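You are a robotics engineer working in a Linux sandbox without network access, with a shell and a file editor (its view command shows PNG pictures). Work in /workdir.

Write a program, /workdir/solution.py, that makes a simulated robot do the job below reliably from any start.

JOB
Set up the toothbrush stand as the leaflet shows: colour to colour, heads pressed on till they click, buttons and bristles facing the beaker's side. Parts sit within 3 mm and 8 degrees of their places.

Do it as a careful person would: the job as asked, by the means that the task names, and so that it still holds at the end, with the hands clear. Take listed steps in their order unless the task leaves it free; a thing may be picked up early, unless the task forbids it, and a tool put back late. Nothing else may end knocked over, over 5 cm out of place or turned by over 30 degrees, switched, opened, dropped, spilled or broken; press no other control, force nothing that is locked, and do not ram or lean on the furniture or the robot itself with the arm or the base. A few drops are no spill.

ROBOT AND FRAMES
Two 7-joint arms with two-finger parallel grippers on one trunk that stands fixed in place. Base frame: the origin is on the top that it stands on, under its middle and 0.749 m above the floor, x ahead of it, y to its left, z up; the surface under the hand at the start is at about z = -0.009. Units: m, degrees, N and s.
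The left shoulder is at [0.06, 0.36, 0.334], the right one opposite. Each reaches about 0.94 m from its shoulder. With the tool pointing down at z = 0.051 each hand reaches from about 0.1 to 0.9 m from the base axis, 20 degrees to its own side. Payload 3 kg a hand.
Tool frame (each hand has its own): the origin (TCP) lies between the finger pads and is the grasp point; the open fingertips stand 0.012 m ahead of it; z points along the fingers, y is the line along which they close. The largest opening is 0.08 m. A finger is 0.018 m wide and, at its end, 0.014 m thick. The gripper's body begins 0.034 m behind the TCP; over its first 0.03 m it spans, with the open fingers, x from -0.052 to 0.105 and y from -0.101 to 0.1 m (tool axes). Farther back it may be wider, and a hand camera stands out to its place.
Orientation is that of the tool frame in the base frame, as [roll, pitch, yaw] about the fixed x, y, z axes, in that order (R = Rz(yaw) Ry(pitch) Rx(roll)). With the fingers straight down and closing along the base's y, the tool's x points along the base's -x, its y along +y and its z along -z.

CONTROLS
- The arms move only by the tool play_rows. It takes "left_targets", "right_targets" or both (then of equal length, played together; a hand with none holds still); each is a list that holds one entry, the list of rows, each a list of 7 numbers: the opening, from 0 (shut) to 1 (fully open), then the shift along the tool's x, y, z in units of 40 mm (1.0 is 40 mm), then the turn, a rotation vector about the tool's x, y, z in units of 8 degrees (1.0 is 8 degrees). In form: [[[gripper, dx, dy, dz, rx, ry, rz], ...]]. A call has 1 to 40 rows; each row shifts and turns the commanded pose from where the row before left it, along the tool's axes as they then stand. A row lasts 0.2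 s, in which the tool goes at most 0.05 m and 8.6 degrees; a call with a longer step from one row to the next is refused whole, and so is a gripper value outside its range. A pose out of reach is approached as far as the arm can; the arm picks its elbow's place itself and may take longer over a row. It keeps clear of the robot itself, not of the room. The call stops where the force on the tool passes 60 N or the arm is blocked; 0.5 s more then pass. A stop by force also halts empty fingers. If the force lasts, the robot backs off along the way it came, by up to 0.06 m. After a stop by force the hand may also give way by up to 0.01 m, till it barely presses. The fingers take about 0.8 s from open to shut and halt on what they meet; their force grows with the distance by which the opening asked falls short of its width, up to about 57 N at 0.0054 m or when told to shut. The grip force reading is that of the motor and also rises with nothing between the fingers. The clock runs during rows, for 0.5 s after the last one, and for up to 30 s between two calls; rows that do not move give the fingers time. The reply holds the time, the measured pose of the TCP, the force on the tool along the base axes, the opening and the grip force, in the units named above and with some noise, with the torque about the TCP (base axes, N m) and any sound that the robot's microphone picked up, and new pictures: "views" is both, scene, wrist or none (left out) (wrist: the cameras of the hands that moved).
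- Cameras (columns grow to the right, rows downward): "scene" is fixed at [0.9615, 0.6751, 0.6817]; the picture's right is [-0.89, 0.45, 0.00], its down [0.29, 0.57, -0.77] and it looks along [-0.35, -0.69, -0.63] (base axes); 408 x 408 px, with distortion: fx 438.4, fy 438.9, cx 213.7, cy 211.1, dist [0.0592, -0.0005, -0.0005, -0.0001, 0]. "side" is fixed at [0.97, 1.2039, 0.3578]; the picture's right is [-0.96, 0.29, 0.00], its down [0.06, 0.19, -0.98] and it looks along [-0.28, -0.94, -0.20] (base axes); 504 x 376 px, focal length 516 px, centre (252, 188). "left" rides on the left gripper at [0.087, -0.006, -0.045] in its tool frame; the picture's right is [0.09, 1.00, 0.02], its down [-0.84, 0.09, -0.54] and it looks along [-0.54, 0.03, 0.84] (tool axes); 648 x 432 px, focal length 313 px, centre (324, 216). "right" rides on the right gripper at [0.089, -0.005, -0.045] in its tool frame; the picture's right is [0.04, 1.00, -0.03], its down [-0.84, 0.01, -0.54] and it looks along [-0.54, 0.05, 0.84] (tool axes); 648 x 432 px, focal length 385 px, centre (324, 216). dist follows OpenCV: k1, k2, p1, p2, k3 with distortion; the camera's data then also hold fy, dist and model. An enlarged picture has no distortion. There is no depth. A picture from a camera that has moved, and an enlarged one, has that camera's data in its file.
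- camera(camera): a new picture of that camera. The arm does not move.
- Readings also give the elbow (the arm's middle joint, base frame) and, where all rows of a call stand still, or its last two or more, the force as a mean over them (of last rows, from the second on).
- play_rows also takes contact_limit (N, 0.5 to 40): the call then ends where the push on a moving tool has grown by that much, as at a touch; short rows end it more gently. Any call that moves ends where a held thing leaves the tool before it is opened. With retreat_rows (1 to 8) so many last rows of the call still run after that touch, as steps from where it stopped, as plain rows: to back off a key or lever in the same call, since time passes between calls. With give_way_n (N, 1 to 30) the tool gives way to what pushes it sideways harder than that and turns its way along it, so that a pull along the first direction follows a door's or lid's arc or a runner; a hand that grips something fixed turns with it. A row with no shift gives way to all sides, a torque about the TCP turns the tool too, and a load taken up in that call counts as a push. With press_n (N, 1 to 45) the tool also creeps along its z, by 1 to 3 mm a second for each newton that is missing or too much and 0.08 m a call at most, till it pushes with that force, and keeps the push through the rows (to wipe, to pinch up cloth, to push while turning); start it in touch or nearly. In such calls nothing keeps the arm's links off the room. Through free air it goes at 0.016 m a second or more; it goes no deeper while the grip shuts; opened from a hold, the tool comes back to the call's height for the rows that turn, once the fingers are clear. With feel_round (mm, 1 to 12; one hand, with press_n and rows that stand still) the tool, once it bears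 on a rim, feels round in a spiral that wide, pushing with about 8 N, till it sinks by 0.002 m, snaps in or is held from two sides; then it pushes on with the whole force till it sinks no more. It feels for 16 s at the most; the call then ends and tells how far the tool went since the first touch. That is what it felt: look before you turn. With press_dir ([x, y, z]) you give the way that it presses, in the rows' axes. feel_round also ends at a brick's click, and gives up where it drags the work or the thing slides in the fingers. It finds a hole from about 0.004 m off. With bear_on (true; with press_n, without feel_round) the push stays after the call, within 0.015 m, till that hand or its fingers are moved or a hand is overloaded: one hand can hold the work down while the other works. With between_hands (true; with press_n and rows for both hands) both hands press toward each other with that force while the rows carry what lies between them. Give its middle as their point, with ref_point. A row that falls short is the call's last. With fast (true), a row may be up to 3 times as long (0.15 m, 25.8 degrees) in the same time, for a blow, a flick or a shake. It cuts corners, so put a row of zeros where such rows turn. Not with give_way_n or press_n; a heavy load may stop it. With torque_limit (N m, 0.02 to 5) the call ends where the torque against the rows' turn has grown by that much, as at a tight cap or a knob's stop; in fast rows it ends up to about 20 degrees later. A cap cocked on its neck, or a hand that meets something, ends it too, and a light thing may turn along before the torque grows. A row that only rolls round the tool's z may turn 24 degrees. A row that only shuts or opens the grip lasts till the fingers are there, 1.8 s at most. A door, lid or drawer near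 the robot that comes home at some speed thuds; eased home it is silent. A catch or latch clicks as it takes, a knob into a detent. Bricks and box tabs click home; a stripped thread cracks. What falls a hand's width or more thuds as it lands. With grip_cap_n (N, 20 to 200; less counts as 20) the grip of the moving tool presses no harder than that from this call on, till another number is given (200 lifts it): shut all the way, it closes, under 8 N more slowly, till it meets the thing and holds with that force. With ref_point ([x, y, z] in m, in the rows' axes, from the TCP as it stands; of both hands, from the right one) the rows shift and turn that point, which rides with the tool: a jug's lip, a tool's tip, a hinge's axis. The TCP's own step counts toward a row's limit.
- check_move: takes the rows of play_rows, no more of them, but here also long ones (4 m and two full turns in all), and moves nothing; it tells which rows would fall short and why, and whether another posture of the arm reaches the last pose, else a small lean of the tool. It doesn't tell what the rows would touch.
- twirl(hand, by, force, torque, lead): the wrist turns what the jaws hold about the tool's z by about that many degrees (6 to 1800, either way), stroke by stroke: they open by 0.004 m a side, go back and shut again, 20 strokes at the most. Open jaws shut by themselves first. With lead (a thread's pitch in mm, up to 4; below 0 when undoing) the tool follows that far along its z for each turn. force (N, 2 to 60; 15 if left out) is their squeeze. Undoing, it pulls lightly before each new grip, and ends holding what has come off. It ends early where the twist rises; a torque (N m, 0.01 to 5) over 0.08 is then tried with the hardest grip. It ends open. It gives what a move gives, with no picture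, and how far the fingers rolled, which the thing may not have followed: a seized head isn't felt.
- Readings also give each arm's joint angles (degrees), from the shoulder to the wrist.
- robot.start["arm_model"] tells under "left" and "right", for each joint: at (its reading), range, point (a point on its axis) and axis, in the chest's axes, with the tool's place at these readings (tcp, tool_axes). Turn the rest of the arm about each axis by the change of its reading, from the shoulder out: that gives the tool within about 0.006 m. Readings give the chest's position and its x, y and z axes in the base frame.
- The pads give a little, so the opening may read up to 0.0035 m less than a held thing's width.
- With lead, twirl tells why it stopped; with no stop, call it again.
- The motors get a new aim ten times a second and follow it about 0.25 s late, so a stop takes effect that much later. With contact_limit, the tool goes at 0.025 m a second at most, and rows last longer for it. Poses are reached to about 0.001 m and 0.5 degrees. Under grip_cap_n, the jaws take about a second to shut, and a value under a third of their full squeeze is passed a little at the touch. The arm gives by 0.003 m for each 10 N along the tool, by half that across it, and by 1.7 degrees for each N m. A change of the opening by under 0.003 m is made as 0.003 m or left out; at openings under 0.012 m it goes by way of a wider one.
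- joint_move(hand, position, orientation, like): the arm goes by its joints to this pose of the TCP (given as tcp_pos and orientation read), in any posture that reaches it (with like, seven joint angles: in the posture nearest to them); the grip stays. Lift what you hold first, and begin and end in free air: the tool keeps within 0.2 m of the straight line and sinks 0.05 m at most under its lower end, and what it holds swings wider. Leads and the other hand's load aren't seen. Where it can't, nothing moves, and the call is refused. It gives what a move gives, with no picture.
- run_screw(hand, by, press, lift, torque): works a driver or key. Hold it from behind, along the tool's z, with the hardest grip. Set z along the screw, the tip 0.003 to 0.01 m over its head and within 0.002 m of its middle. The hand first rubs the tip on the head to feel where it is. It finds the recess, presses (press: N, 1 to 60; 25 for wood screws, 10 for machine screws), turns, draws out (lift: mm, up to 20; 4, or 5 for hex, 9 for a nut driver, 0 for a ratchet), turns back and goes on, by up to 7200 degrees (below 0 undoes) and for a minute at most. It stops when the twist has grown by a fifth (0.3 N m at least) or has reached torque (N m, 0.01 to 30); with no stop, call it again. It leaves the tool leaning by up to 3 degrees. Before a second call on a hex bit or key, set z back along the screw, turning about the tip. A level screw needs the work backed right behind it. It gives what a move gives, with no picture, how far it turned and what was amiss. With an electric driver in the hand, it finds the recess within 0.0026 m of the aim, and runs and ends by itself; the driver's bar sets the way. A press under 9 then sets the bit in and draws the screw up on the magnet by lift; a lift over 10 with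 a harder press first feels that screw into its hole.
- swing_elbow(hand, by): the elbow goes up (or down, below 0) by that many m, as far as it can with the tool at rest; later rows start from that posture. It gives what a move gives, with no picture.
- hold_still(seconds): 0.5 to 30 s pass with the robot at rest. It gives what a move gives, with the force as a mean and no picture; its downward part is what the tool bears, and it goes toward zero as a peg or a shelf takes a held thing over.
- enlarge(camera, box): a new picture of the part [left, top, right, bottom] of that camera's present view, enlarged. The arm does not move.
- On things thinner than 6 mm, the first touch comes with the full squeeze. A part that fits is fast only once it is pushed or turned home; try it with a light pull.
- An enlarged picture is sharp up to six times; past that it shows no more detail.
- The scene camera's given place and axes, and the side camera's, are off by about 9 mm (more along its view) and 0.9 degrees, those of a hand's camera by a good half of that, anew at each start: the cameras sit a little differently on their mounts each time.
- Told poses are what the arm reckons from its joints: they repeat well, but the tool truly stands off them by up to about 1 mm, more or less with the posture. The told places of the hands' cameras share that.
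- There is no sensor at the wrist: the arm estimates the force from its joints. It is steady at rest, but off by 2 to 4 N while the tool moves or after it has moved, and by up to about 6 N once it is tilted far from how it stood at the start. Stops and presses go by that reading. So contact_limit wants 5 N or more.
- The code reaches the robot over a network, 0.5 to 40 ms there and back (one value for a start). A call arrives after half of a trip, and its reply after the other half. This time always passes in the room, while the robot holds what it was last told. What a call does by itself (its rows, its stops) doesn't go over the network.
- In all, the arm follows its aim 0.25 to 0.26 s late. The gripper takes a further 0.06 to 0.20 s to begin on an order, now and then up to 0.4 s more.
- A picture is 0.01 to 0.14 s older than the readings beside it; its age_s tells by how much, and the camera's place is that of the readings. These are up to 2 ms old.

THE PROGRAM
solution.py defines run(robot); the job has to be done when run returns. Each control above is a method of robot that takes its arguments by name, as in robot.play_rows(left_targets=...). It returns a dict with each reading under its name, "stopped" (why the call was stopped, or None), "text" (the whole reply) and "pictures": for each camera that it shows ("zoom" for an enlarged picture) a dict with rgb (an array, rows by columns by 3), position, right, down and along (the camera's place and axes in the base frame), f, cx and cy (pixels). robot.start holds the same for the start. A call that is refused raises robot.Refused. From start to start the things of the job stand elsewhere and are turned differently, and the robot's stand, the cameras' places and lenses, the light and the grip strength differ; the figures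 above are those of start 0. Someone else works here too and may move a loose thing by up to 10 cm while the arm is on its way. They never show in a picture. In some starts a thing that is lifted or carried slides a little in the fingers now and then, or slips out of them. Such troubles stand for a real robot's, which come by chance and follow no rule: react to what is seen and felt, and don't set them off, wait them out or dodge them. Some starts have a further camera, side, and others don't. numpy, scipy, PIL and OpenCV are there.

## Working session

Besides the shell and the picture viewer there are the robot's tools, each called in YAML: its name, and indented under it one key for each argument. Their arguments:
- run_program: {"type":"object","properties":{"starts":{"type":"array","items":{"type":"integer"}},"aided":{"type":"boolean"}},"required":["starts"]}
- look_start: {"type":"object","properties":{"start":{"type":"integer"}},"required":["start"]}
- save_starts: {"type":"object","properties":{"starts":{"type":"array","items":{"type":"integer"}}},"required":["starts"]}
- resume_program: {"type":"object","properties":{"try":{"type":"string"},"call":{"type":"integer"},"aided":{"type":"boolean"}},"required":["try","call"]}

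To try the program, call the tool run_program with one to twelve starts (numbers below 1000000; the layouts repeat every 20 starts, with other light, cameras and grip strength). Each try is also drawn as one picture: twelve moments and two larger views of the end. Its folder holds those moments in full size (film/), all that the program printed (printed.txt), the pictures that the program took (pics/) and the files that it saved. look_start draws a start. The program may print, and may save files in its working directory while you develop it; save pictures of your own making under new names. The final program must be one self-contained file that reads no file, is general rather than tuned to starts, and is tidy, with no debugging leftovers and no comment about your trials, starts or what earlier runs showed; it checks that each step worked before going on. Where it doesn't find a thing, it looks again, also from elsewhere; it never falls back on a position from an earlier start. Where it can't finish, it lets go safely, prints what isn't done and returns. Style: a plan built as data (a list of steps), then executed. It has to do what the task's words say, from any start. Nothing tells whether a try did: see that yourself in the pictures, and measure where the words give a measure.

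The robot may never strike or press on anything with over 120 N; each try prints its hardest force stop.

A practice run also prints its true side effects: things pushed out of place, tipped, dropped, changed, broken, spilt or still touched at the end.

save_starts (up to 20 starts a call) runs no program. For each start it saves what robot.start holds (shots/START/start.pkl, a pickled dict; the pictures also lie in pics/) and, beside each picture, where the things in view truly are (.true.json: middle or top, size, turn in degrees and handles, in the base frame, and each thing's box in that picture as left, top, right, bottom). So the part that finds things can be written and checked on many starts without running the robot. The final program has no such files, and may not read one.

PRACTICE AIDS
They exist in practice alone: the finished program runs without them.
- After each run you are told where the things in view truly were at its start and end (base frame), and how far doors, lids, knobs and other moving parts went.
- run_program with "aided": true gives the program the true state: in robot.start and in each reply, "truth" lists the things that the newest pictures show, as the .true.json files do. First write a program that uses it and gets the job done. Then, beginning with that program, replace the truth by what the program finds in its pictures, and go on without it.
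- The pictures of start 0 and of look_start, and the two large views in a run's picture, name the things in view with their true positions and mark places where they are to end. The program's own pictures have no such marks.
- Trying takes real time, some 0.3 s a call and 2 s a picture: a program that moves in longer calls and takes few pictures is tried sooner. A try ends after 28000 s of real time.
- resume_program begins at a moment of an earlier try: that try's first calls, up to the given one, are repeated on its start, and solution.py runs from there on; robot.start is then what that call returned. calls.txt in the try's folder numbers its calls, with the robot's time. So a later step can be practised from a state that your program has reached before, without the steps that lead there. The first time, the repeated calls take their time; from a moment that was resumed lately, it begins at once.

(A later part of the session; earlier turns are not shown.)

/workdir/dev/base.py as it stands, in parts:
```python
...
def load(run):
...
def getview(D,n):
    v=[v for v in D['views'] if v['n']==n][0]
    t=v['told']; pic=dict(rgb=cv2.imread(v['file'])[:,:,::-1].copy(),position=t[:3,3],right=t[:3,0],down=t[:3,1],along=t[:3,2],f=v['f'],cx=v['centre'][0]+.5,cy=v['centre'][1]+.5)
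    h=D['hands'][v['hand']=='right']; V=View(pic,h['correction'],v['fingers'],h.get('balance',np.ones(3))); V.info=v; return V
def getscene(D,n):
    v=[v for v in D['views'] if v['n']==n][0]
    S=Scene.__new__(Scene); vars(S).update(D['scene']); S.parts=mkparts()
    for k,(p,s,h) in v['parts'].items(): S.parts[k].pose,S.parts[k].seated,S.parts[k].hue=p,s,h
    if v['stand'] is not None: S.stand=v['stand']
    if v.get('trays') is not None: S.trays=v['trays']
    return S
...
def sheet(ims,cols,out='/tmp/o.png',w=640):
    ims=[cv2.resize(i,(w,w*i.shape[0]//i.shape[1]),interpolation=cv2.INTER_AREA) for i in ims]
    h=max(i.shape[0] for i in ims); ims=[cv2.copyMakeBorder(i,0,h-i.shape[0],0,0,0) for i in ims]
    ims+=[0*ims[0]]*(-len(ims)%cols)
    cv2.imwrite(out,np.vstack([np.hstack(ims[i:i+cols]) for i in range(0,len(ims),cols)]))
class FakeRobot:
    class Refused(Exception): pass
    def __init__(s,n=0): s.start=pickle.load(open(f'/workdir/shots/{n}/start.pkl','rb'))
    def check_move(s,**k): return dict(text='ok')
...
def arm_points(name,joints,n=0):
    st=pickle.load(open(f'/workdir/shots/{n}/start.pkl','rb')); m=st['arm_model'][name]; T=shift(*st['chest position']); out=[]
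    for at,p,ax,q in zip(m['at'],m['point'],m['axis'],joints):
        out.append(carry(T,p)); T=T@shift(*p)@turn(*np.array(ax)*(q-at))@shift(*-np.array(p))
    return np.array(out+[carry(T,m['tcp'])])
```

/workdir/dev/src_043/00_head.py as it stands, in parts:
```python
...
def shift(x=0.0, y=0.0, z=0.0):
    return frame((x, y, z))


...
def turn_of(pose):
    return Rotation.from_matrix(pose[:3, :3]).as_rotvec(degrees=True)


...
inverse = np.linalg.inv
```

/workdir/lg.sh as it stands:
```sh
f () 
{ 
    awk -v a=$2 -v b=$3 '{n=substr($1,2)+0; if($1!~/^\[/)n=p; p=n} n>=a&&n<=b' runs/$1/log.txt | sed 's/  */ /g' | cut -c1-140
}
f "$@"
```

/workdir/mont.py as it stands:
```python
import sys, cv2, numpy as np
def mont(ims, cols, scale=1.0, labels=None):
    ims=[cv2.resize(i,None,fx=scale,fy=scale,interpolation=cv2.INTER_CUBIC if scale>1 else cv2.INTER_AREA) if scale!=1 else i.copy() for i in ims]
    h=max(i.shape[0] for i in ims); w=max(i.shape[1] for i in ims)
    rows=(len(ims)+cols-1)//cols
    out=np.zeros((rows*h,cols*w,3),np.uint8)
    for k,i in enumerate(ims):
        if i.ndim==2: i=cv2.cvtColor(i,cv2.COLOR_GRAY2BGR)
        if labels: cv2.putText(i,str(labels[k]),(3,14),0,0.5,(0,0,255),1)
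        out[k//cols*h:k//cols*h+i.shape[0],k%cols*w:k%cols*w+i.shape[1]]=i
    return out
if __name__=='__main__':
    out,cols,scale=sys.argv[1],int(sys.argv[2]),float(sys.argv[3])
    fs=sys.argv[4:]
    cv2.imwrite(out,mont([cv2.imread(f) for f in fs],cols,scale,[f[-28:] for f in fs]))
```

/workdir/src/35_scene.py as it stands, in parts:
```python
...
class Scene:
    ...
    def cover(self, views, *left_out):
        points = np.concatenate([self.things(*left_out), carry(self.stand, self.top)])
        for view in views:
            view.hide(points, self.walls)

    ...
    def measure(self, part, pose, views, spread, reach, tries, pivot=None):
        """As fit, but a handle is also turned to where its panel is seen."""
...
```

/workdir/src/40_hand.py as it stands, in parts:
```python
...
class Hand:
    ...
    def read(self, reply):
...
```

```bash
cd /workdir && cat > /tmp/a.py <<'E'
exec(open('/workdir/dev/base.py').read())
D=load('054_start301'); n=69; part=('head','purple')
v=[v for v in D['views'] if v['n']==n][0]
S=getscene(D,n); W=getview(D,n); p=S.parts[part]
h=D['hands'][v['hand']=='right']; tcp=v['told']@inverse(h['mount']); pads=tcp@shift(z=.005)
S.cover([W],p); rng=np.random.default_rng(1)
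for sp in ([0.0015,0.0005,0.002,1.5,3,.01],[0.0015,0.0005,0.002,0.7,1,.01]):
    for k in range(10):
        q=shift(*rng.normal(size=3)*.0003)@p.pose
        pose,share=S.measure(p,q,[W],sp,0.003,6,pads)
        c=inverse(tcp)@pose@inverse(inverse(tcp)@p.pose)
        print('%.2f'%share,c[:3,3]*1e3,turn_of(c),(pose-p.pose)[:3,3]*1e3)
    print()
E
OMP_NUM_THREADS=1 python3 /tmp/a.py; sed -n 158,172p runs/054_start309/calls.txt; ls runs/054_start309/film; cat dev/harness.py 2>/dev/null | head -90; ls dev; cat build.sh
```

```text
0.71 [-0.93 -0.11  0.6 ] [-0.04  0.84 -0.  ] [-0.19  0.08 -0.65]
0.73 [-0.   -0.65 -0.33] [-0.74  0.7   0.  ] [ 0.61 -0.02  0.29]
0.69 [-1.17 -0.15  0.67] [-0.09  1.07 -0.  ] [-0.23  0.08 -0.73]
0.71 [-0.91 -0.1   0.56] [-0.02  0.86  0.  ] [-0.15  0.09 -0.61]
0.72 [-0.95 -0.04  0.93] [0.05 0.54 0.  ] [-0.47  0.1  -0.96]
0.74 [-0.23 -0.36  3.48] [-0.46  3.56  0.  ] [ 2.89 -0.18 -3.62]
0.71 [-1.17 -0.12  0.67] [-0.04  1.06  0.  ] [-0.23  0.09 -0.73]
0.73 [ 0.16 -0.65 -0.35] [-0.74  0.53  0.  ] [ 0.62 -0.02  0.32]
0.72 [-1.29  0.01  0.07] [0.07 1.8  0.  ] [ 0.3   0.04 -0.16]
0.72 [-1.02 -0.1   0.59] [-0.02  0.97  0.  ] [-0.16  0.09 -0.64]

0.70 [-0.35 -0.06  0.68] [0.03 0.07 0.  ] [-0.28  0.1  -0.69]
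0.69 [-0.36 -0.08  0.68] [ 0.    0.09 -0.  ] [-0.28  0.1  -0.69]
0.72 [-0.52 -0.08  0.71] [0.   0.24 0.  ] [-0.3   0.1  -0.72]
0.70 [-0.61 -0.05  1.  ] [0.05 0.07 0.  ] [-0.55  0.11 -1.  ]
0.69 [-0.61 -0.06  0.94] [0.03 0.12 0.  ] [-0.5   0.11 -0.95]
0.70 [-0.61 -0.06  0.97] [0.03 0.1  0.  ] [-0.52  0.11 -0.98]
0.69 [-0.54 -0.08  0.86] [ 0.    0.14 -0.  ] [-0.42  0.1  -0.86]
0.68 [-0.65 -0.08  0.92] [-0.    0.19 -0.  ] [-0.48  0.1  -0.93]
0.70 [-0.44 -0.06  0.7 ] [0.03 0.16 0.  ] [-0.3   0.1  -0.71]
0.70 [-0.6  -0.05  0.95] [0.04 0.1  0.  ] [-0.51  0.11 -0.96]

158 225.5 s play_rows
159 226.7 s play_rows
160 228.2 s play_rows
161 228.4 s check_move
162 233.8 s play_rows
163 236.6 s play_rows
164 238.5 s play_rows
165 238.6 s check_move
166 240.4 s play_rows
167 243.1 s play_rows
168 245.1 s play_rows
169 245.2 s check_move
170 247.5 s play_rows
171 247.5 s enlarge
172 248.9 s play_rows
00_0s.png
01_40s.png
02_68s.png
03_120s.png
04_180s.png
05_254s.png
06_325s.png
07_451s.png
08_622s.png
09_822s.png
10_916s.png
11_991s.png


import pickle, time, traceback
np.set_printoptions(precision=1,suppress=True,linewidth=170)
_LOG=open('log.txt','w'); _R=[]
def note(*a):
    print('[%d p%d]'%(_R[0].calls,_R[0].pics) if _R else '',*a,file=_LOG,flush=True)
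    if a and str(a[0]) in('STEP','SETBACK','look','pick') or str(a[0]).startswith('in hand'): _compare(a[0])
_NAMES={'handle':'toothbrush handle','ring':'marker ring','head':'brush head','beaker':'rinsing beaker','tube':'travel toothpaste'}
_J=[]; _SAID={}
def _compare(tag):
    T=_R[0].truth; j=_J[0]
    if not T or not j.scene or tag in('STEP','pick'): return
    for t in T:
        ks=[p for p in j.scene.known() if _NAMES[p.kind]==t['name']]
        if t['name'] not in _NAMES.values(): continue
        d=min([distance(j.scene.middle(p),t['centre']) for p in ks]+[9])
        key=tuple(np.round(t['centre'],2))
        if d>.004 and key not in _SAID: _SAID[key]=1; print('      TRUTH off by %d:'%(d*1e3),t['name'],t['centre'],t['yaw'],t['tilt'],file=_LOG,flush=True)
_LAST={}
def _moves(T):
    if not _J: return
    j=_J[0]; held=[_NAMES[h.load.kind] for h in j.hands if h.load]
    for h in j.hands:
        if h.load and T:
            p=h.pose@h.held; m=j.scene.middle(h.load,p)+p[:3,0]*1.5e-3*(h.load.kind=='head'); ts=[t for t in T if t['name'] in held]
            if ts:
                t=min(ts,key=lambda t:distance(t['centre'],m)); e=(t['centre']-m)@h.pose[:3,:3]*1e3; y=wrap(t['yaw']-heading(p[:3,1]),SYMMETRY[h.load.kind])*(SYMMETRY[h.load.kind]>90)
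                if np.abs(e).max()>2.2 or abs(y)>4 or abs(t['tilt']-angle_between(p[:3,2],UP))>2: note('      TRUTH in hand',e,'yaw %.0f tilt %d'%(y,t['tilt']))
    for name in {t['name'] for t in T or [] if 'yaw' in t}:
        now=[t for t in T if t['name']==name]; old=_LAST.setdefault(name,[]); full=4 if name in list(_NAMES.values())[:3] else 1
        for t in now:
            if any(distance(o['centre'],t['centre'])<.0025 for o in old): continue
            gone=[o for o in old if all(distance(o['centre'],n['centre'])>=.0025 for n in now)]
            if len(old)==full and gone:
                o=min(gone,key=lambda o:distance(o['centre'],t['centre'])); old.remove(o)
                if name not in held and not o.get('held'): note('      TRUTH moved',name,o['centre'],o['yaw'],'->',t['centre'],t['yaw'],t['tilt'])
            old.append(dict(t,held=name in held))
_MAXP=180
class _Abort(BaseException): pass
class _Robot:
    def __init__(s,r): s.r=r; s.start=r.start; s.Refused=r.Refused; s.calls=0; s.pics=0; s.truth=None; s.aided='truth' in r.start; s.views=[]
    def __getattr__(s,n):
        def f(**k):
            s.calls+=1
            if s.pics>_MAXP or s.calls>1500: raise _Abort()
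            rep=getattr(s.r,n)(**k)
            if rep.get('pictures'): s.pics+=1; s.truth=rep.get('truth'); _moves(s.truth)
            if rep.get('stopped') and ('contact_limit' not in k or rep['stopped'][:14] not in _SAID or '60 N' in rep['stopped']): _SAID[rep['stopped'][:14]]=1; note('stopped',rep['stopped'])
            if rep.get('heard'): note('heard',rep['heard'])
            return rep
        return f
_init=Job.__init__
def _init2(self,robot): _init(self,robot); _J.append(self)
Job.__init__=_init2
_pic=Hand.picture
def _pic2(self,*a):
    v=_pic(self,*a); j=_J[0]
    _R[0].views.append(dict(n=_R[0].pics,hand=self.name,told=v.told,cor=self.correction,bal=self.balance,f=v.f,centre=v.centre,fingers=v.fingers,pose=self.pose,width=self.width,held=self.held if self.load else None,load=(self.load.kind,self.load.colour) if self.load else None,truth=_R[0].truth,
        parts={k:(p.pose,p.seated,p.hue) for k,p in j.parts.items()},stand=j.scene.stand if j.scene else None,trays=list(j.scene.trays) if j.scene else None))
    return v
Hand.picture=_pic2
def _judge(end):
    T=max(end,key=len); j=_J[0]; S=j.scene; st=[t for t in T if t['name']=='toothbrush stand'][0]; bad=[]; worst=[0,0]
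    F=shift(*st['centre'][:2],st['foot_top_z'][1])@turn(z=st['yaw']-90)
    for (k,c),p in j.parts.items():
        place=WELLS[k][:2] if k in WELLS else SOCKETS[S.order.index(c)]
        m=carry(F,S.scale*np.array([place[0]+1.5*(k=='head'),place[1],STATIONS.get(k,0)-DEPTHS.get(k,19.8)+p.shape.height/2]))
        ts=[t for t in T if t['name']==_NAMES[k]]
        if not ts: bad.append(k); continue
        t=ts[COLOURS.index(c)] if len(ts)==4 and k!='head' else min(ts,key=lambda t:distance(t['centre'],m))
        e=distance(t['centre'],m)*1e3; y=abs(wrap(t['yaw']-st['yaw'],SYMMETRY[k]))*(SYMMETRY[k]>90); worst=np.maximum(worst,[e,max(y,min(t['tilt'],180-t['tilt']))])
        if e>3 or y>6 or (min(t['tilt'],180-t['tilt']) if k=='ring' else t['tilt'])>6: bad.append('%s %s y%d t%d'%(p,(t['centre']-m)*1e3,y,t['tilt']))
    note('JUDGE',worst,bad)
def _dump(r,j,end=()):
    robot=r.r
    pickle.dump(dict(views=r.views,end=end,start=robot.start.get('truth'),hands=[dict(mount=h.mount,shoulder=h.shoulder,correction=h.correction,balance=h.balance,f=h.f) for h in j.hands],scene={k:v for k,v in vars(j.scene).items() if k!='parts'} if j.scene else None),open('data.pkl','wb'))
_run=run
def run(robot):
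    try: _run(r)
    except _Abort: note('ABORT END')
    except Exception: note(traceback.format_exc()); raise
    finally:
        j=_J[0]; end=[]
        if r.aided:
            for cam in('scene','left','right'): end.append(robot.camera(camera=cam)['truth'])
        if end: _judge(end)
        import resource; note('END cpu %.0f rss %d'%(time.process_time()-t0,resource.getrusage(0).ru_maxrss/1e3),[str(p) for p in j.parts.values() if not p.seated])
        _dump(r,j,end)
acc.py
base.py
cal5.pkl
cals.pkl
collect.py
ed.py
exp1.py
exp2.py
exp3.py
exp_arm.py
final.py
final_043.py
harness.py
heads.py
inhand.py
inhand2.py
lib0.py
mkres.py
plansim.py
props.py
resume.py
src_014
src_016
src_026
src_031
src_041
src_043
src_old
t1.py
t10.py
t11.py
t12.py
t13.py
t2.py
t3.py
t4.py
t5.py
t6.py
t7.py
t8.py
t9.py
turns.py
twist.py
x_drop.py
x_lever.py
x_pry.py
x_rake.py
x_rel.py
x_rest.py
x_riders.py
x_rings.py
x_slid.py
x_twist.py
x_twist2.py
x_twist3.py
cd /workdir; cat src/*.py dev/harness.py $1 > solution.py; python3 -m pyflakes solution.py 2>/dev/null; python3 -c "import ast;ast.parse(open('solution.py').read())"
```

```bash
cd /workdir && cat > solution.py <<'E'
def run(robot):
    print(robot.start["text"])
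    for c in ("scene","right","left"):
        robot.camera(camera=c)
    try: robot.camera(camera="side")
    except Exception as e: print(e)
    raise SystemExit("probe")
E
```

```text
(no output)
```

resume_program:
  try: "054_start309"
  call: 162

```text
start 309: the program crashed; ended at 234 s after 4 calls; force stops 0; side effects: brush purple is still touched; airer is still touched; picture: runs/055_start309/film.png
truly, at the start (base frame, m): toothbrush stand middle [0.532, 0.09, 0.012], turned 101.0 degrees; toothbrush handle middle [0.59, -0.158, 0.073], turned 48.0 degrees; marker ring middle [0.549, 0.316, 0.007], turned 159.0 degrees; toothbrush handle middle [0.497, -0.282, 0.073], turned -105.0 degrees; marker ring middle [0.58, 0.292, 0.007], turned -28.0 degrees; toothbrush handle middle [0.574, -0.291, 0.073], turned -80.0 degrees; marker ring middle [0.379, 0.346, 0.007], turned -141.0 degrees; toothbrush handle middle [0.53, -0.188, 0.073], turned 99.0 degrees; marker ring middle [0.505, 0.497, 0.003], turned -29.0 degrees; rinsing beaker middle [0.662, -0.244, 0.038], turned 60.0 degrees; travel toothpaste middle [0.592, 0.507, 0.058], turned 138.0 degrees; brush head middle [0.506, 0.283, 0.036], turned 134.0 degrees; brush head middle [0.492, 0.316, 0.036], turned 132.0 degrees; brush head middle [0.465, 0.363, 0.036], turned 130.0 degrees; brush head middle [0.438, 0.406, 0.036], turned 71.0 degrees; brush head tray middle [0.497, 0.347, 0.006], turned 115.0 degrees
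truly, at the end (base frame, m): toothbrush stand middle [0.532, 0.09, 0.012], turned 101.0 degrees; toothbrush handle middle [0.51, 0.002, 0.077], turned 101.0 degrees; marker ring middle [0.549, 0.316, 0.007], turned 159.0 degrees; toothbrush handle middle [0.499, 0.055, 0.077], turned 101.0 degrees; marker ring middle [0.58, 0.292, 0.007], turned -28.0 degrees; toothbrush handle middle [0.548, -0.384, 0.106], turned 98.0 degrees; marker ring middle [0.379, 0.346, 0.007], turned -141.0 degrees; toothbrush handle middle [0.53, -0.188, 0.073], turned 99.0 degrees; marker ring middle [0.505, 0.497, 0.003], turned -29.0 degrees; rinsing beaker middle [0.662, -0.244, 0.038], turned 60.0 degrees; travel toothpaste middle [0.592, 0.507, 0.058], turned 138.0 degrees; brush head middle [0.506, 0.283, 0.036], turned 134.0 degrees; brush head middle [0.492, 0.316, 0.036], turned 132.0 degrees; brush head middle [0.465, 0.363, 0.036], turned 130.0 degrees; brush head middle [0.438, 0.406, 0.036], turned 71.0 degrees; handle tray middle [0.602, -0.233, 0.004], turned 83.0 degrees
clock: 233.8
left_tcp_pos: [0.45, 0.47, 0.4301]
left_orientation: [-180.0, -0.1, -179.9]
left_force: [-0.2, -0.6, 1.1]
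left_wrist_torque: [0.15, -0.19, 0.08]
left_width: 0.08
left_gripper_force: 0.1
left_joint angles: [4.5, -29.3, -16.6, 132.0, -8.3, 76.5, -8.0]
left_elbow: [-0.0232, 0.3899, 0.648]
right_tcp_pos: [0.5607, -0.3868, 0.1321]
right_orientation: [138.4, 47.8, -134.8]
right_force: [4.2, 0.1, -2.4]
right_wrist_torque: [0.14, -0.35, 0.22]
right_width: 0.0205
right_gripper_force: 30.0
right_joint angles: [-47.3, 30.6, 28.9, 120.5, 41.8, 68.8, -111.4]
right_elbow: [0.2411, -0.497, 0.5689]
right joints allow a turn about the tool's z of: [240.0, -150.0]
the right forearm leant on something, up to 27 N
chest position: [-0.0, 0.0001, 0.3339]
chest axes: [[1.0, 0.0, 0.0], [0.0, 1.0, 0.0], [0.0, 0.0, 1.0]]
stops so far: 1
stopped in row 25 (right hand): the arm was blocked; the commanded pose is now the measured one
probe
```

```bash
cd /workdir && ls runs/055_start309/pics runs/055_start309/film; python3 -c "
exec(open('dev/base.py').read())
fs=sorted(glob.glob('runs/055_start309/pics/*.png'))
sheet([cv2.imread(f) for f in fs],2,w=700)"; grep -l "leant\|blocked" runs/*/log.txt runs/*/printed.txt
```

```text
runs/055_start309/film:
00_0s.png
01_19s.png
02_32s.png
03_55s.png
04_68s.png
05_95s.png
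06_113s.png
07_134s.png
08_151s.png
09_191s.png
10_216s.png
11_234s.png

runs/055_start309/pics:
190_scene.json
190_scene.png
191_right.json
191_right.png
192_left.json
192_left.png
193_side.json
193_side.png
runs/016_start135/log.txt
runs/042_start244/log.txt
runs/042_start248/log.txt
runs/044_start296/log.txt
runs/052_start317/log.txt
runs/054_start309/log.txt
runs/016_start135/printed.txt
runs/042_start248/printed.txt
runs/044_start296/printed.txt
runs/054_start309/printed.txt
runs/055_start309/printed.txt
```

View /workdir/runs/055_start309/film.png

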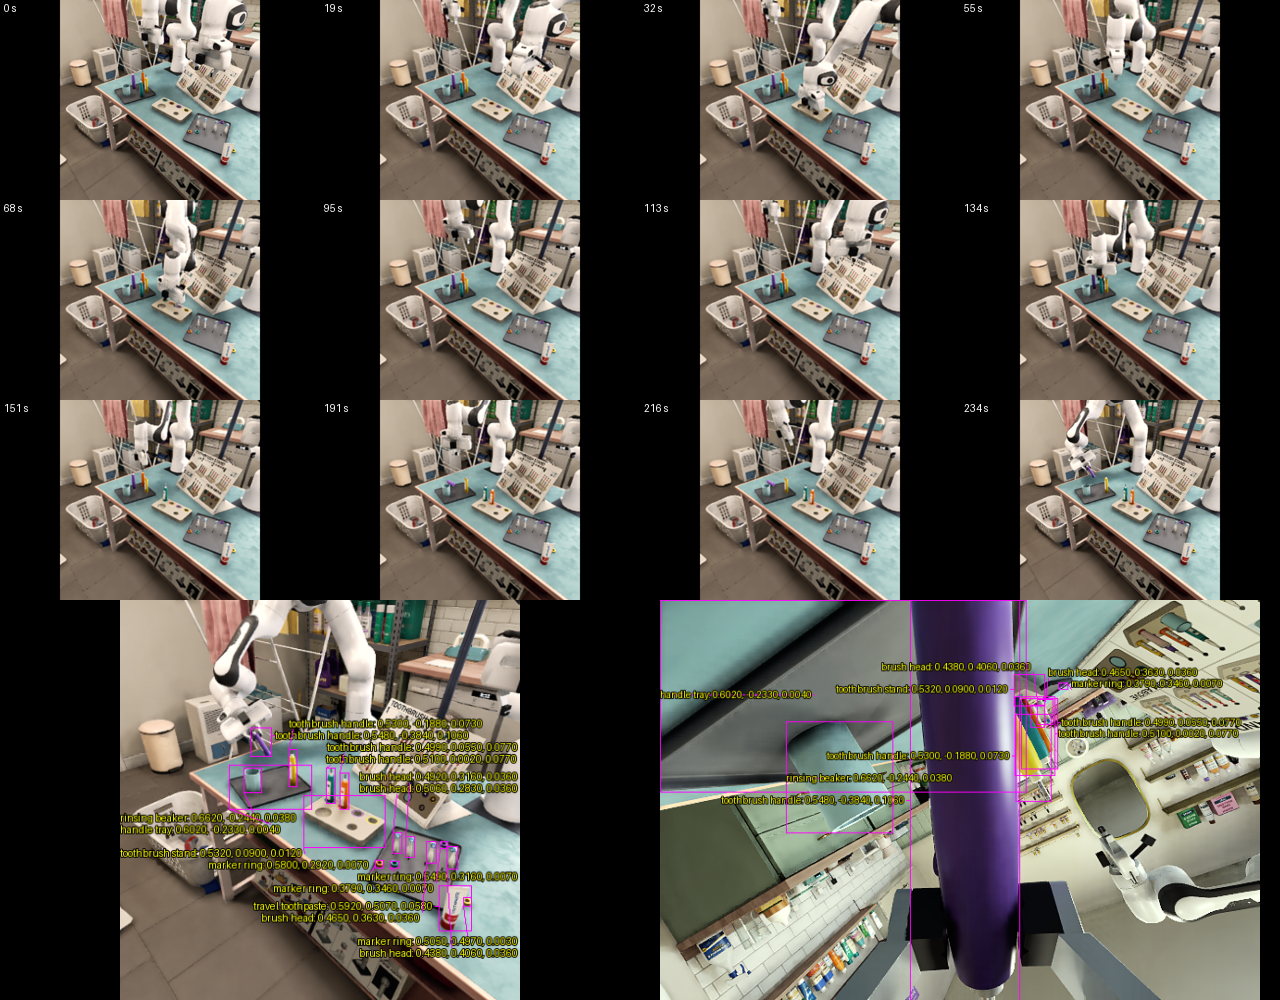

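```bash
cd /workdir && grep -H "blocked" runs/*/log.txt | grep -v SETBACK | cut -c1-130; cat > /tmp/a.py <<'E'
exec(open('dev/base.py').read())
print(arm_points('right',[-47.3, 30.6, 28.9, 120.5, 41.8, 68.8, -111.4]))
ims=[]
for n in range(20):
    im=cv2.imread(glob.glob(f'shots/{n}/pics/*scene.png')[0]); cv2.putText(im,str(n),(5,25),0,.9,(0,0,255),2); ims.append(im)
sheet(ims,5,w=380)
T=json.load(open(glob.glob('shots/9/pics/*scene.true.json')[0])); print(set(t['name'] for t in (T if isinstance(T,list) else T['things'])))
E
python3 /tmp/a.py
```

```text
runs/016_start135/log.txt:[250 p54] stopped stopped in row 8 (right hand): the arm was blocked (hand on something outside); the co
runs/042_start244/log.txt:[423 p97] stopped stopped in row 19 (left hand): the arm was blocked; the commanded pose is now the meas
runs/042_start248/log.txt:[205 p50] stopped stopped in row 29 (right hand): the arm was blocked (forearm on something outside); th
runs/044_start296/log.txt:[154 p46] stopped stopped in row 24 (right hand): the arm was blocked; the commanded pose is now the mea
runs/052_start317/log.txt:[101 p27] stopped stopped in row 26 (right hand): the arm was blocked; the commanded pose is now the mea
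runs/052_start317/log.txt:[103 p27] stopped stopped in row 7 (right hand): the arm was blocked; the commanded pose is now the meas
runs/052_start317/log.txt:[105 p27] stopped stopped in row 5 (right hand): the arm was blocked; the commanded pose is now the meas
runs/052_start317/log.txt:[124 p36] stopped stopped in row 10 (right hand): the arm was blocked; the commanded pose is now the mea
runs/052_start317/log.txt:[126 p36] stopped stopped in row 17 (right hand): the arm was blocked; the commanded pose is now the mea
runs/052_start317/log.txt:[128 p36] stopped stopped in row 5 (right hand): the arm was blocked; the commanded pose is now the meas
runs/052_start317/log.txt:[130 p36] stopped stopped in row 9 (right hand): the arm was blocked; the commanded pose is now the meas
runs/052_start317/log.txt:[132 p36] stopped stopped in row 6 (right hand): the arm was blocked; the commanded pose is now the meas
runs/054_start309/log.txt:[162 p43] stopped stopped in row 25 (right hand): the arm was blocked; the commanded pose is now the mea
runs/054_start309/log.txt:[166 p43] stopped stopped in row 7 (right hand): the arm was blocked; the commanded pose is now the meas
[[ 0.06 -0.36  0.33]
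 [ 0.06 -0.36  0.33]
 [ 0.17 -0.48  0.61]
 [ 0.24 -0.5   0.57]
 [ 0.52 -0.53  0.3 ]
 [ 0.52 -0.53  0.3 ]
 [ 0.57 -0.47  0.18]
 [ 0.56 -0.39  0.13]]
{'rinsing beaker', 'toothbrush stand', 'brush head tray', 'brush head', 'travel toothpaste', 'marker ring', 'toothbrush handle'}
```

View /tmp/o.png

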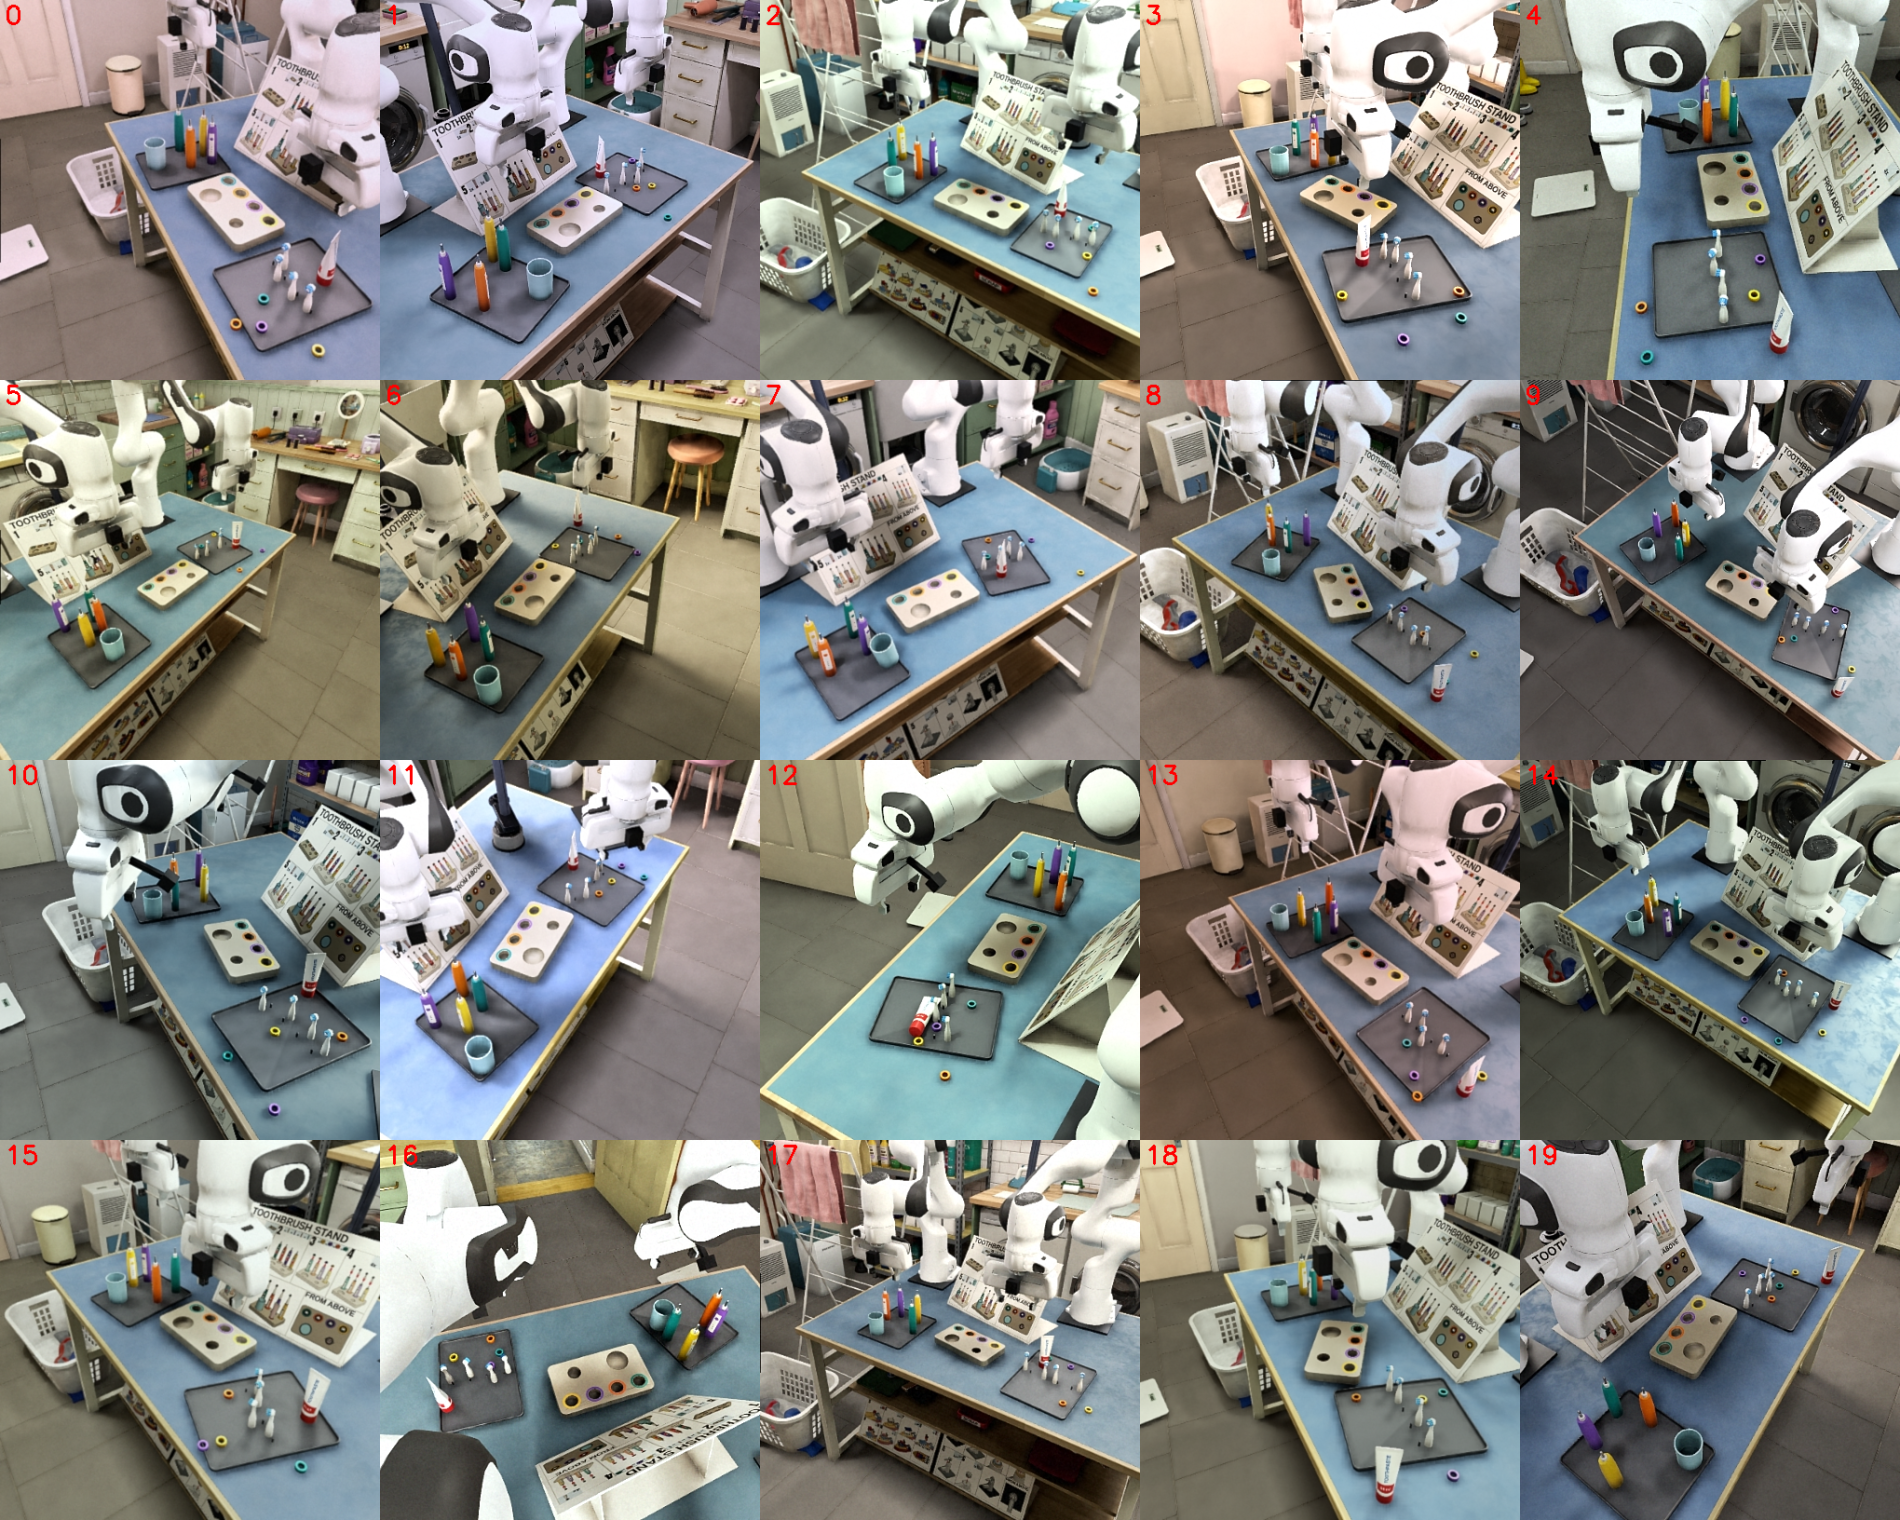

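```bash
cd /workdir && bash lg.sh 052_start317 92 140 | grep -v "panel\|closer\|ring\|head\|tray\|tube\|beaker" | cut -c1-170 | head -40; echo; bash lg.sh 044_start296 146 158 | cut -c1-170 | grep -v panel | tail -12; echo; bash lg.sh 042_start248 198 208 | cut -c1-170| grep -v panel | tail -8; echo;  bash lg.sh 042_start244 415 425 | cut -c1-170| grep -v panel | tail -6
```

```text
[93 p26] calibration [6, 5] 0.49 [np.float64(0.0164)] [503.9 116.1 16.3]
[99 p27] calibration [6, 6] 0.48 [np.float64(0.0164), np.float64(0.0171)] [503.9 116.1 16.5]
[99 p27] STEP survey None None 0 107.4 138.3
[101 p27] stopped stopped in row 26 (right hand): the arm was blocked; the commanded pose is now the measured one
[101 p27] SETBACK the right arm stopped in row 26 (right hand): the arm was blocked; the commanded pose is now the measured one
 TRUTH off by 9000: toothbrush handle [0.522, -0.166, 0.064] -34.0 0
 TRUTH off by 9000: toothbrush handle [0.49, -0.31, 0.064] 98.0 0
 TRUTH off by 9000: toothbrush handle [0.443, -0.278, 0.064] -126.0 0
 TRUTH off by 9000: toothbrush handle [0.449, -0.193, 0.064] -119.0 0
 TRUTH off by 9000: travel toothpaste [0.467, 0.316, 0.053] -52.0 0
[101 p27] STEP survey None None 1 107.4 144.4
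[103 p27] stopped stopped in row 7 (right hand): the arm was blocked; the commanded pose is now the measured one
[103 p27] SETBACK the right arm stopped in row 7 (right hand): the arm was blocked; the commanded pose is now the measured one
[103 p27] STEP survey None None 2 107.4 146.2
[105 p27] stopped stopped in row 5 (right hand): the arm was blocked; the commanded pose is now the measured one
[105 p27] SETBACK the right arm stopped in row 5 (right hand): the arm was blocked; the commanded pose is now the measured one
[105 p27] STEP survey None None 3 107.4 147.7
[117 p31] follow stand 0.93 [2.3 0.4 0. ] [ 0. 0. -0.]
[117 p31] handle (teal) 1.09 0.81 [ 522.6 -166.5 -4.5] 1.0
[117 p31] handle (orange) 1.12 0.87 [ 449.8 -192.2 -3.8] 1.0
[117 p31] handle (purple) 1.12 0.88 [ 442.7 -276.7 -3.6] 1.0
[117 p31] handle (yellow) 1.05 0.85 [ 490.1 -311. -4.9] 1.0
[124 p36] stopped stopped in row 10 (right hand): the arm was blocked; the commanded pose is now the measured one
[124 p36] SETBACK the right arm stopped in row 10 (right hand): the arm was blocked; the commanded pose is now the measured one
[124 p36] STEP survey None None 4 107.4 176.9
[126 p36] stopped stopped in row 17 (right hand): the arm was blocked; the commanded pose is now the measured one
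[126 p36] SETBACK the right arm stopped in row 17 (right hand): the arm was blocked; the commanded pose is now the measured one
[126 p36] STEP survey None None 5 107.4 180.7
[128 p36] stopped stopped in row 5 (right hand): the arm was blocked; the commanded pose is now the measured one
[128 p36] SETBACK the right arm stopped in row 5 (right hand): the arm was blocked; the commanded pose is now the measured one
[128 p36] STEP survey None None 6 107.4 182.2
[130 p36] stopped stopped in row 9 (right hand): the arm was blocked; the commanded pose is now the measured one
[130 p36] SETBACK the right arm stopped in row 9 (right hand): the arm was blocked; the commanded pose is now the measured one
[130 p36] STEP survey None None 7 107.4 184.4
[132 p36] stopped stopped in row 6 (right hand): the arm was blocked; the commanded pose is now the measured one
[132 p36] SETBACK the right arm stopped in row 6 (right hand): the arm was blocked; the commanded pose is now the measured one
[132 p36] STEP survey None None 8 107.4 186.1

[146 p45] stand 0.97 [ 0.2 0.7 -0. ]
[148 p45] lowered [ 0.7 0.9 -0.7] [ 1.3 -1. -0.4]
[151 p46] look handle (teal) 0.84 1.07 [-1.1 -0.2 0.3] [-0.1 0.4 -2.5]
[151 p46] sits handle (teal) [-0.5 0.7 -0.4] -2.5 0.4
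[151 p46] STEP fit handle orange 0 189.7 212.2
[151 p46] sits handle (orange) [ 53.2 -323.6 -4.9] -22.8 0.0
[154 p46] stopped stopped in row 24 (right hand): the arm was blocked; the commanded pose is now the measured one
[154 p46] SETBACK the right arm stopped in row 24 (right hand): the arm was blocked; the commanded pose is now the measured one
[155 p46] STEP fit handle purple 0 189.7 219.5
[155 p46] sits handle (purple) [ 12.7 -377.2 -4.9] 119.7 0.0
[156 p46] detour [ -94.1 51.7 102.3 134.5 -53.6 71.4 -116.4]
[158 p46] unwind [-138. 42.3 136.4 130.7 -28. 83.5 10. ]

[200 p50] look ring (teal) 1.00 0.92 [-0.5 -0.8 0.1] [-0. -0. -0.]
[200 p50] sits ring (teal) [-0.4 -0.7 -1. ] 0.0 0.0
[200 p50] STEP fit ring orange 0 303.3 237.5
[200 p50] sits ring (orange) [-133.4 240.6 -114.8] 0.0 0.0
[205 p50] stopped stopped in row 29 (right hand): the arm was blocked (forearm on something outside); the commanded pose is now the measured
[205 p50] SETBACK the right arm stopped in row 29 (right hand): the arm was blocked (forearm on something outside); the commanded pose is no
[206 p50] STEP fit ring orange 1 310.1 318.8
[206 p50] sits ring (orange) [-133.4 240.6 -114.8] 0.0 0.0

[416 p97] look head (orange) 0.79 0.82 [-0.4 -1.7 -4.3] [ 0.1 -0.1 -0.4]
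[417 p97] pick head (orange) left 4.8 [486.5 331.7 18.4] lean 27 turn 174 open 22.5
[420 p97] gripped 13.5 of 15.4 0.0 
[423 p97] stopped stopped in row 19 (left hand): the arm was blocked; the commanded pose is now the measured one
[423 p97] SETBACK the left arm stopped in row 19 (left hand): the arm was blocked; the commanded pose is now the measured one
```

```bash
cd /workdir && cat > /tmp/a.py <<'E'
exec(open('dev/base.py').read())
ims=[]
for n in range(20):
    f=glob.glob(f'shots/{n}/pics/*side.png')
    st=pickle.load(open(f'shots/{n}/start.pkl','rb'))
    T=json.load(open(glob.glob(f'shots/{n}/pics/*scene.true.json')[0])); T=T if isinstance(T,list) else T['things']
    s=[t for t in T if t['name']=='toothbrush stand'][0]
    print(n,s['centre'],s['yaw']-90,st['arm_model']['right']['point'][0],st['right_tcp_pos'],st['right_elbow'])
    if f: im=cv2.imread(f[0]); cv2.putText(im,str(n),(5,25),0,.9,(0,0,255),2); ims.append(im)
sheet(ims[:8],4,w=480)
E
python3 /tmp/a.py
```

```text
0 [0.537, -0.004, 0.006] 2.0 [0.06, -0.36, 0.0] [0.5371, -0.2453, 0.3359] [0.085, -0.3481, 0.6591]
1 [0.518, -0.068, 0.009] -3.0 [0.06, -0.36, 0.0] [0.5581, -0.295, 0.313] [0.106, -0.3521, 0.657]
2 [0.57, 0.012, 0.007] 6.0 [0.06, -0.36, 0.0] [0.6404, -0.2346, 0.29] [0.194, -0.336, 0.631]
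3 [0.517, -0.116, 0.005] 30.0 [0.06, -0.36, 0.0] [0.5107, -0.3449, 0.2474] [0.0879, -0.3578, 0.6588]
4 [0.41, -0.018, 0.012] 1.0 [0.06, -0.36, 0.0] [0.5359, -0.2296, 0.3194] [0.0931, -0.3472, 0.6591]
5 [0.521, 0.111, 0.012] 3.0 [0.06, -0.36, 0.0] [0.5685, -0.1286, 0.2859] [0.1591, -0.3171, 0.6421]
6 [0.511, -0.038, 0.005] -2.0 [0.06, -0.36, 0.0] [0.4589, -0.2784, 0.25] [0.0409, -0.3531, 0.66]
7 [0.513, -0.072, 0.006] -10.0 [0.06, -0.36, 0.0] [0.5158, -0.3368, 0.3191] [0.0592, -0.3571, 0.6609]
8 [0.493, 0.091, 0.007] -25.0 [0.06, -0.36, 0.0] [0.626, -0.1208, 0.3163] [0.1969, -0.306, 0.6249]
9 [0.532, 0.09, 0.012] 11.0 [0.06, -0.36, 0.0] [0.5461, -0.1099, 0.2687] [0.152, -0.3121, 0.6441]
10 [0.453, -0.028, 0.006] 31.0 [0.06, -0.36, 0.0] [0.5518, -0.1592, 0.2955] [0.133, -0.3298, 0.6509]
11 [0.458, -0.059, 0.007] 46.0 [0.06, -0.36, 0.0] [0.5866, -0.3391, 0.2546] [0.1531, -0.3559, 0.6468]
12 [0.476, 0.005, 0.012] 7.0 [0.06, -0.36, 0.0] [0.6051, -0.2111, 0.3382] [0.1539, -0.3352, 0.646]
13 [0.471, 0.031, 0.01] 13.0 [0.06, -0.36, 0.0] [0.5667, -0.1808, 0.3458] [0.125, -0.3361, 0.6531]
14 [0.479, -0.006, 0.006] 1.0 [0.06, -0.36, 0.0] [0.6217, -0.3196, 0.3099] [0.163, -0.352, 0.6439]
15 [0.444, -0.058, 0.014] 2.0 [0.06, -0.36, 0.0] [0.4777, -0.2546, 0.3375] [0.0239, -0.351, 0.6581]
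16 [0.455, -0.001, 0.008] -2.0 [0.06, -0.36, 0.0] [0.5493, -0.1981, 0.2963] [0.1209, -0.338, 0.6539]
17 [0.491, 0.053, 0.004] -12.0 [0.06, -0.36, 0.0] [0.658, -0.1691, 0.2842] [0.2211, -0.3141, 0.615]
18 [0.521, 0.044, 0.004] -28.0 [0.06, -0.36, 0.0] [0.6019, -0.2518, 0.2491] [0.175, -0.3401, 0.639]
19 [0.432, -0.03, 0.006] 3.0 [0.06, -0.36, 0.0] [0.4501, -0.2678, 0.3262] [-0.0021, -0.36, 0.6549]
```

View /tmp/o.png

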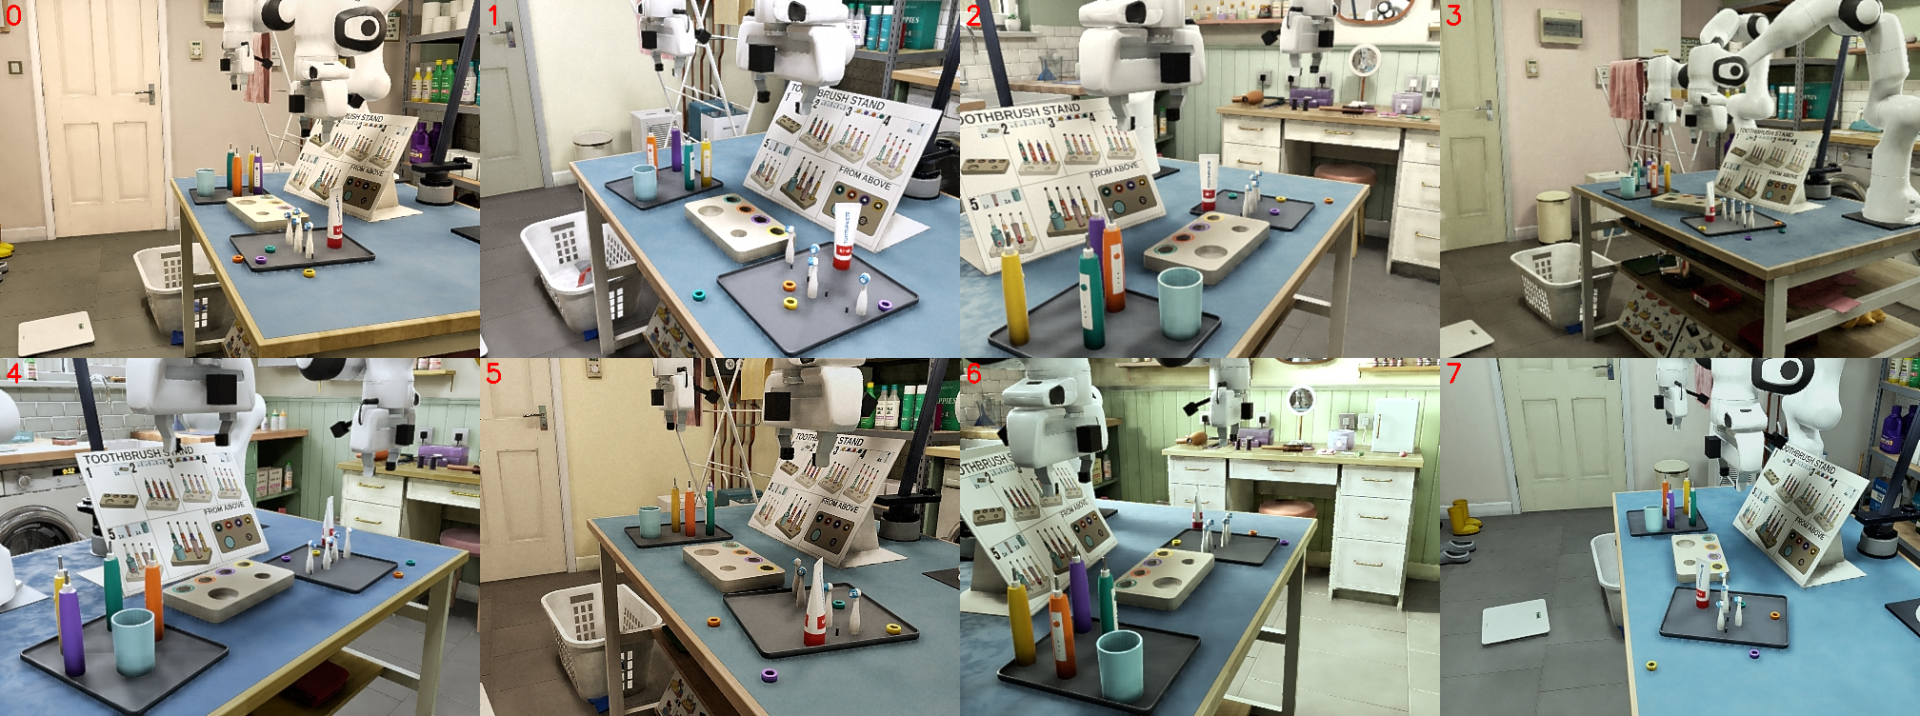

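```bash
cd /workdir && cat > solution.py <<'E'
def run(robot):
    print("\n".join(l for l in robot.start["text"].split("\n") if not l.startswith(("left_","chest","clock","right_w","right_g"))))
    print([k for k in robot.start if not k.startswith(("left_","right_"))])
    print(robot.check_move(right_targets=[[[1,0,0,-1,0,0,0]]]))
    for c in ("scene","right","left"):
        robot.camera(camera=c)
    raise SystemExit("probe")
E
```

```text
(no output)
```

resume_program:
  try: "052_start317"
  call: 101

```text
start 317: the program crashed; ended at 144 s after 4 calls; force stops 0; side effects: airer is still touched; picture: runs/056_start317/film.png
truly, at the start (base frame, m): toothbrush stand middle [0.491, 0.053, 0.004], turned 78.0 degrees; toothbrush handle middle [0.522, -0.166, 0.064], turned -34.0 degrees; marker ring middle [0.421, 0.32, -0.002], turned 118.0 degrees; toothbrush handle middle [0.49, -0.31, 0.064], turned 98.0 degrees; marker ring middle [0.616, 0.426, -0.002], turned -57.0 degrees; toothbrush handle middle [0.443, -0.278, 0.064], turned -126.0 degrees; marker ring middle [0.429, 0.396, -0.002], turned 139.0 degrees; toothbrush handle middle [0.449, -0.193, 0.064], turned -119.0 degrees; marker ring middle [0.601, 0.496, -0.005], turned 65.0 degrees; rinsing beaker middle [0.587, -0.282, 0.03], turned -61.0 degrees; travel toothpaste middle [0.467, 0.316, 0.053], turned -52.0 degrees; brush head middle [0.514, 0.272, 0.027], turned 103.0 degrees; brush head middle [0.528, 0.34, 0.027], turned 114.0 degrees; brush head middle [0.53, 0.374, 0.027], turned 40.0 degrees; brush head middle [0.528, 0.45, 0.027], turned 98.0 degrees; handle tray middle [0.515, -0.239, -0.004], turned 88.0 degrees
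truly, at the end (base frame, m): toothbrush stand middle [0.504, 0.116, 0.004], turned 78.0 degrees; toothbrush handle middle [0.522, -0.166, 0.064], turned -34.0 degrees; marker ring middle [0.421, 0.32, -0.002], turned 118.0 degrees; toothbrush handle middle [0.49, -0.31, 0.064], turned 98.0 degrees; marker ring middle [0.616, 0.426, -0.002], turned -57.0 degrees; toothbrush handle middle [0.443, -0.278, 0.064], turned -126.0 degrees; marker ring middle [0.429, 0.396, -0.002], turned 139.0 degrees; toothbrush handle middle [0.449, -0.193, 0.064], turned -119.0 degrees; marker ring middle [0.601, 0.496, -0.005], turned 65.0 degrees; rinsing beaker middle [0.587, -0.282, 0.03], turned -61.0 degrees; travel toothpaste middle [0.467, 0.316, 0.053], turned -52.0 degrees; brush head middle [0.514, 0.272, 0.027], turned 103.0 degrees; brush head middle [0.528, 0.34, 0.027], turned 114.0 degrees; brush head middle [0.53, 0.374, 0.027], turned 40.0 degrees; brush head middle [0.528, 0.45, 0.027], turned 98.0 degrees; handle tray middle [0.515, -0.239, -0.004], turned 88.0 degrees
right_tcp_pos: [0.5664, -0.1054, 0.3083]
right_orientation: [-177.7, -5.6, -8.7]
right_force: [-2.6, 0.2, -0.6]
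right_joint angles: [-53.4, 47.2, 95.1, 117.6, -53.8, 71.0, -109.4]
right_elbow: [0.2611, -0.493, 0.5541]
right joints allow a turn about the tool's z of: [260.0, -100.0]
the right forearm leant on something, up to 30 N
stops so far: 1
stopped in row 26 (right hand): the arm was blocked; the commanded pose is now the measured one
['stopped', 'text', 'clock', "right joints allow a turn about the tool's z of", 'the right forearm leant on something, up to 30 N', 'chest position', 'chest axes', 'stops so far', 'stopped in row 26 (right hand)', 'pictures', 'arm_model']
{'stopped': None, 'text': 'every row is in reach', 'every row is in reach': '', 'pictures': {}}
probe
```

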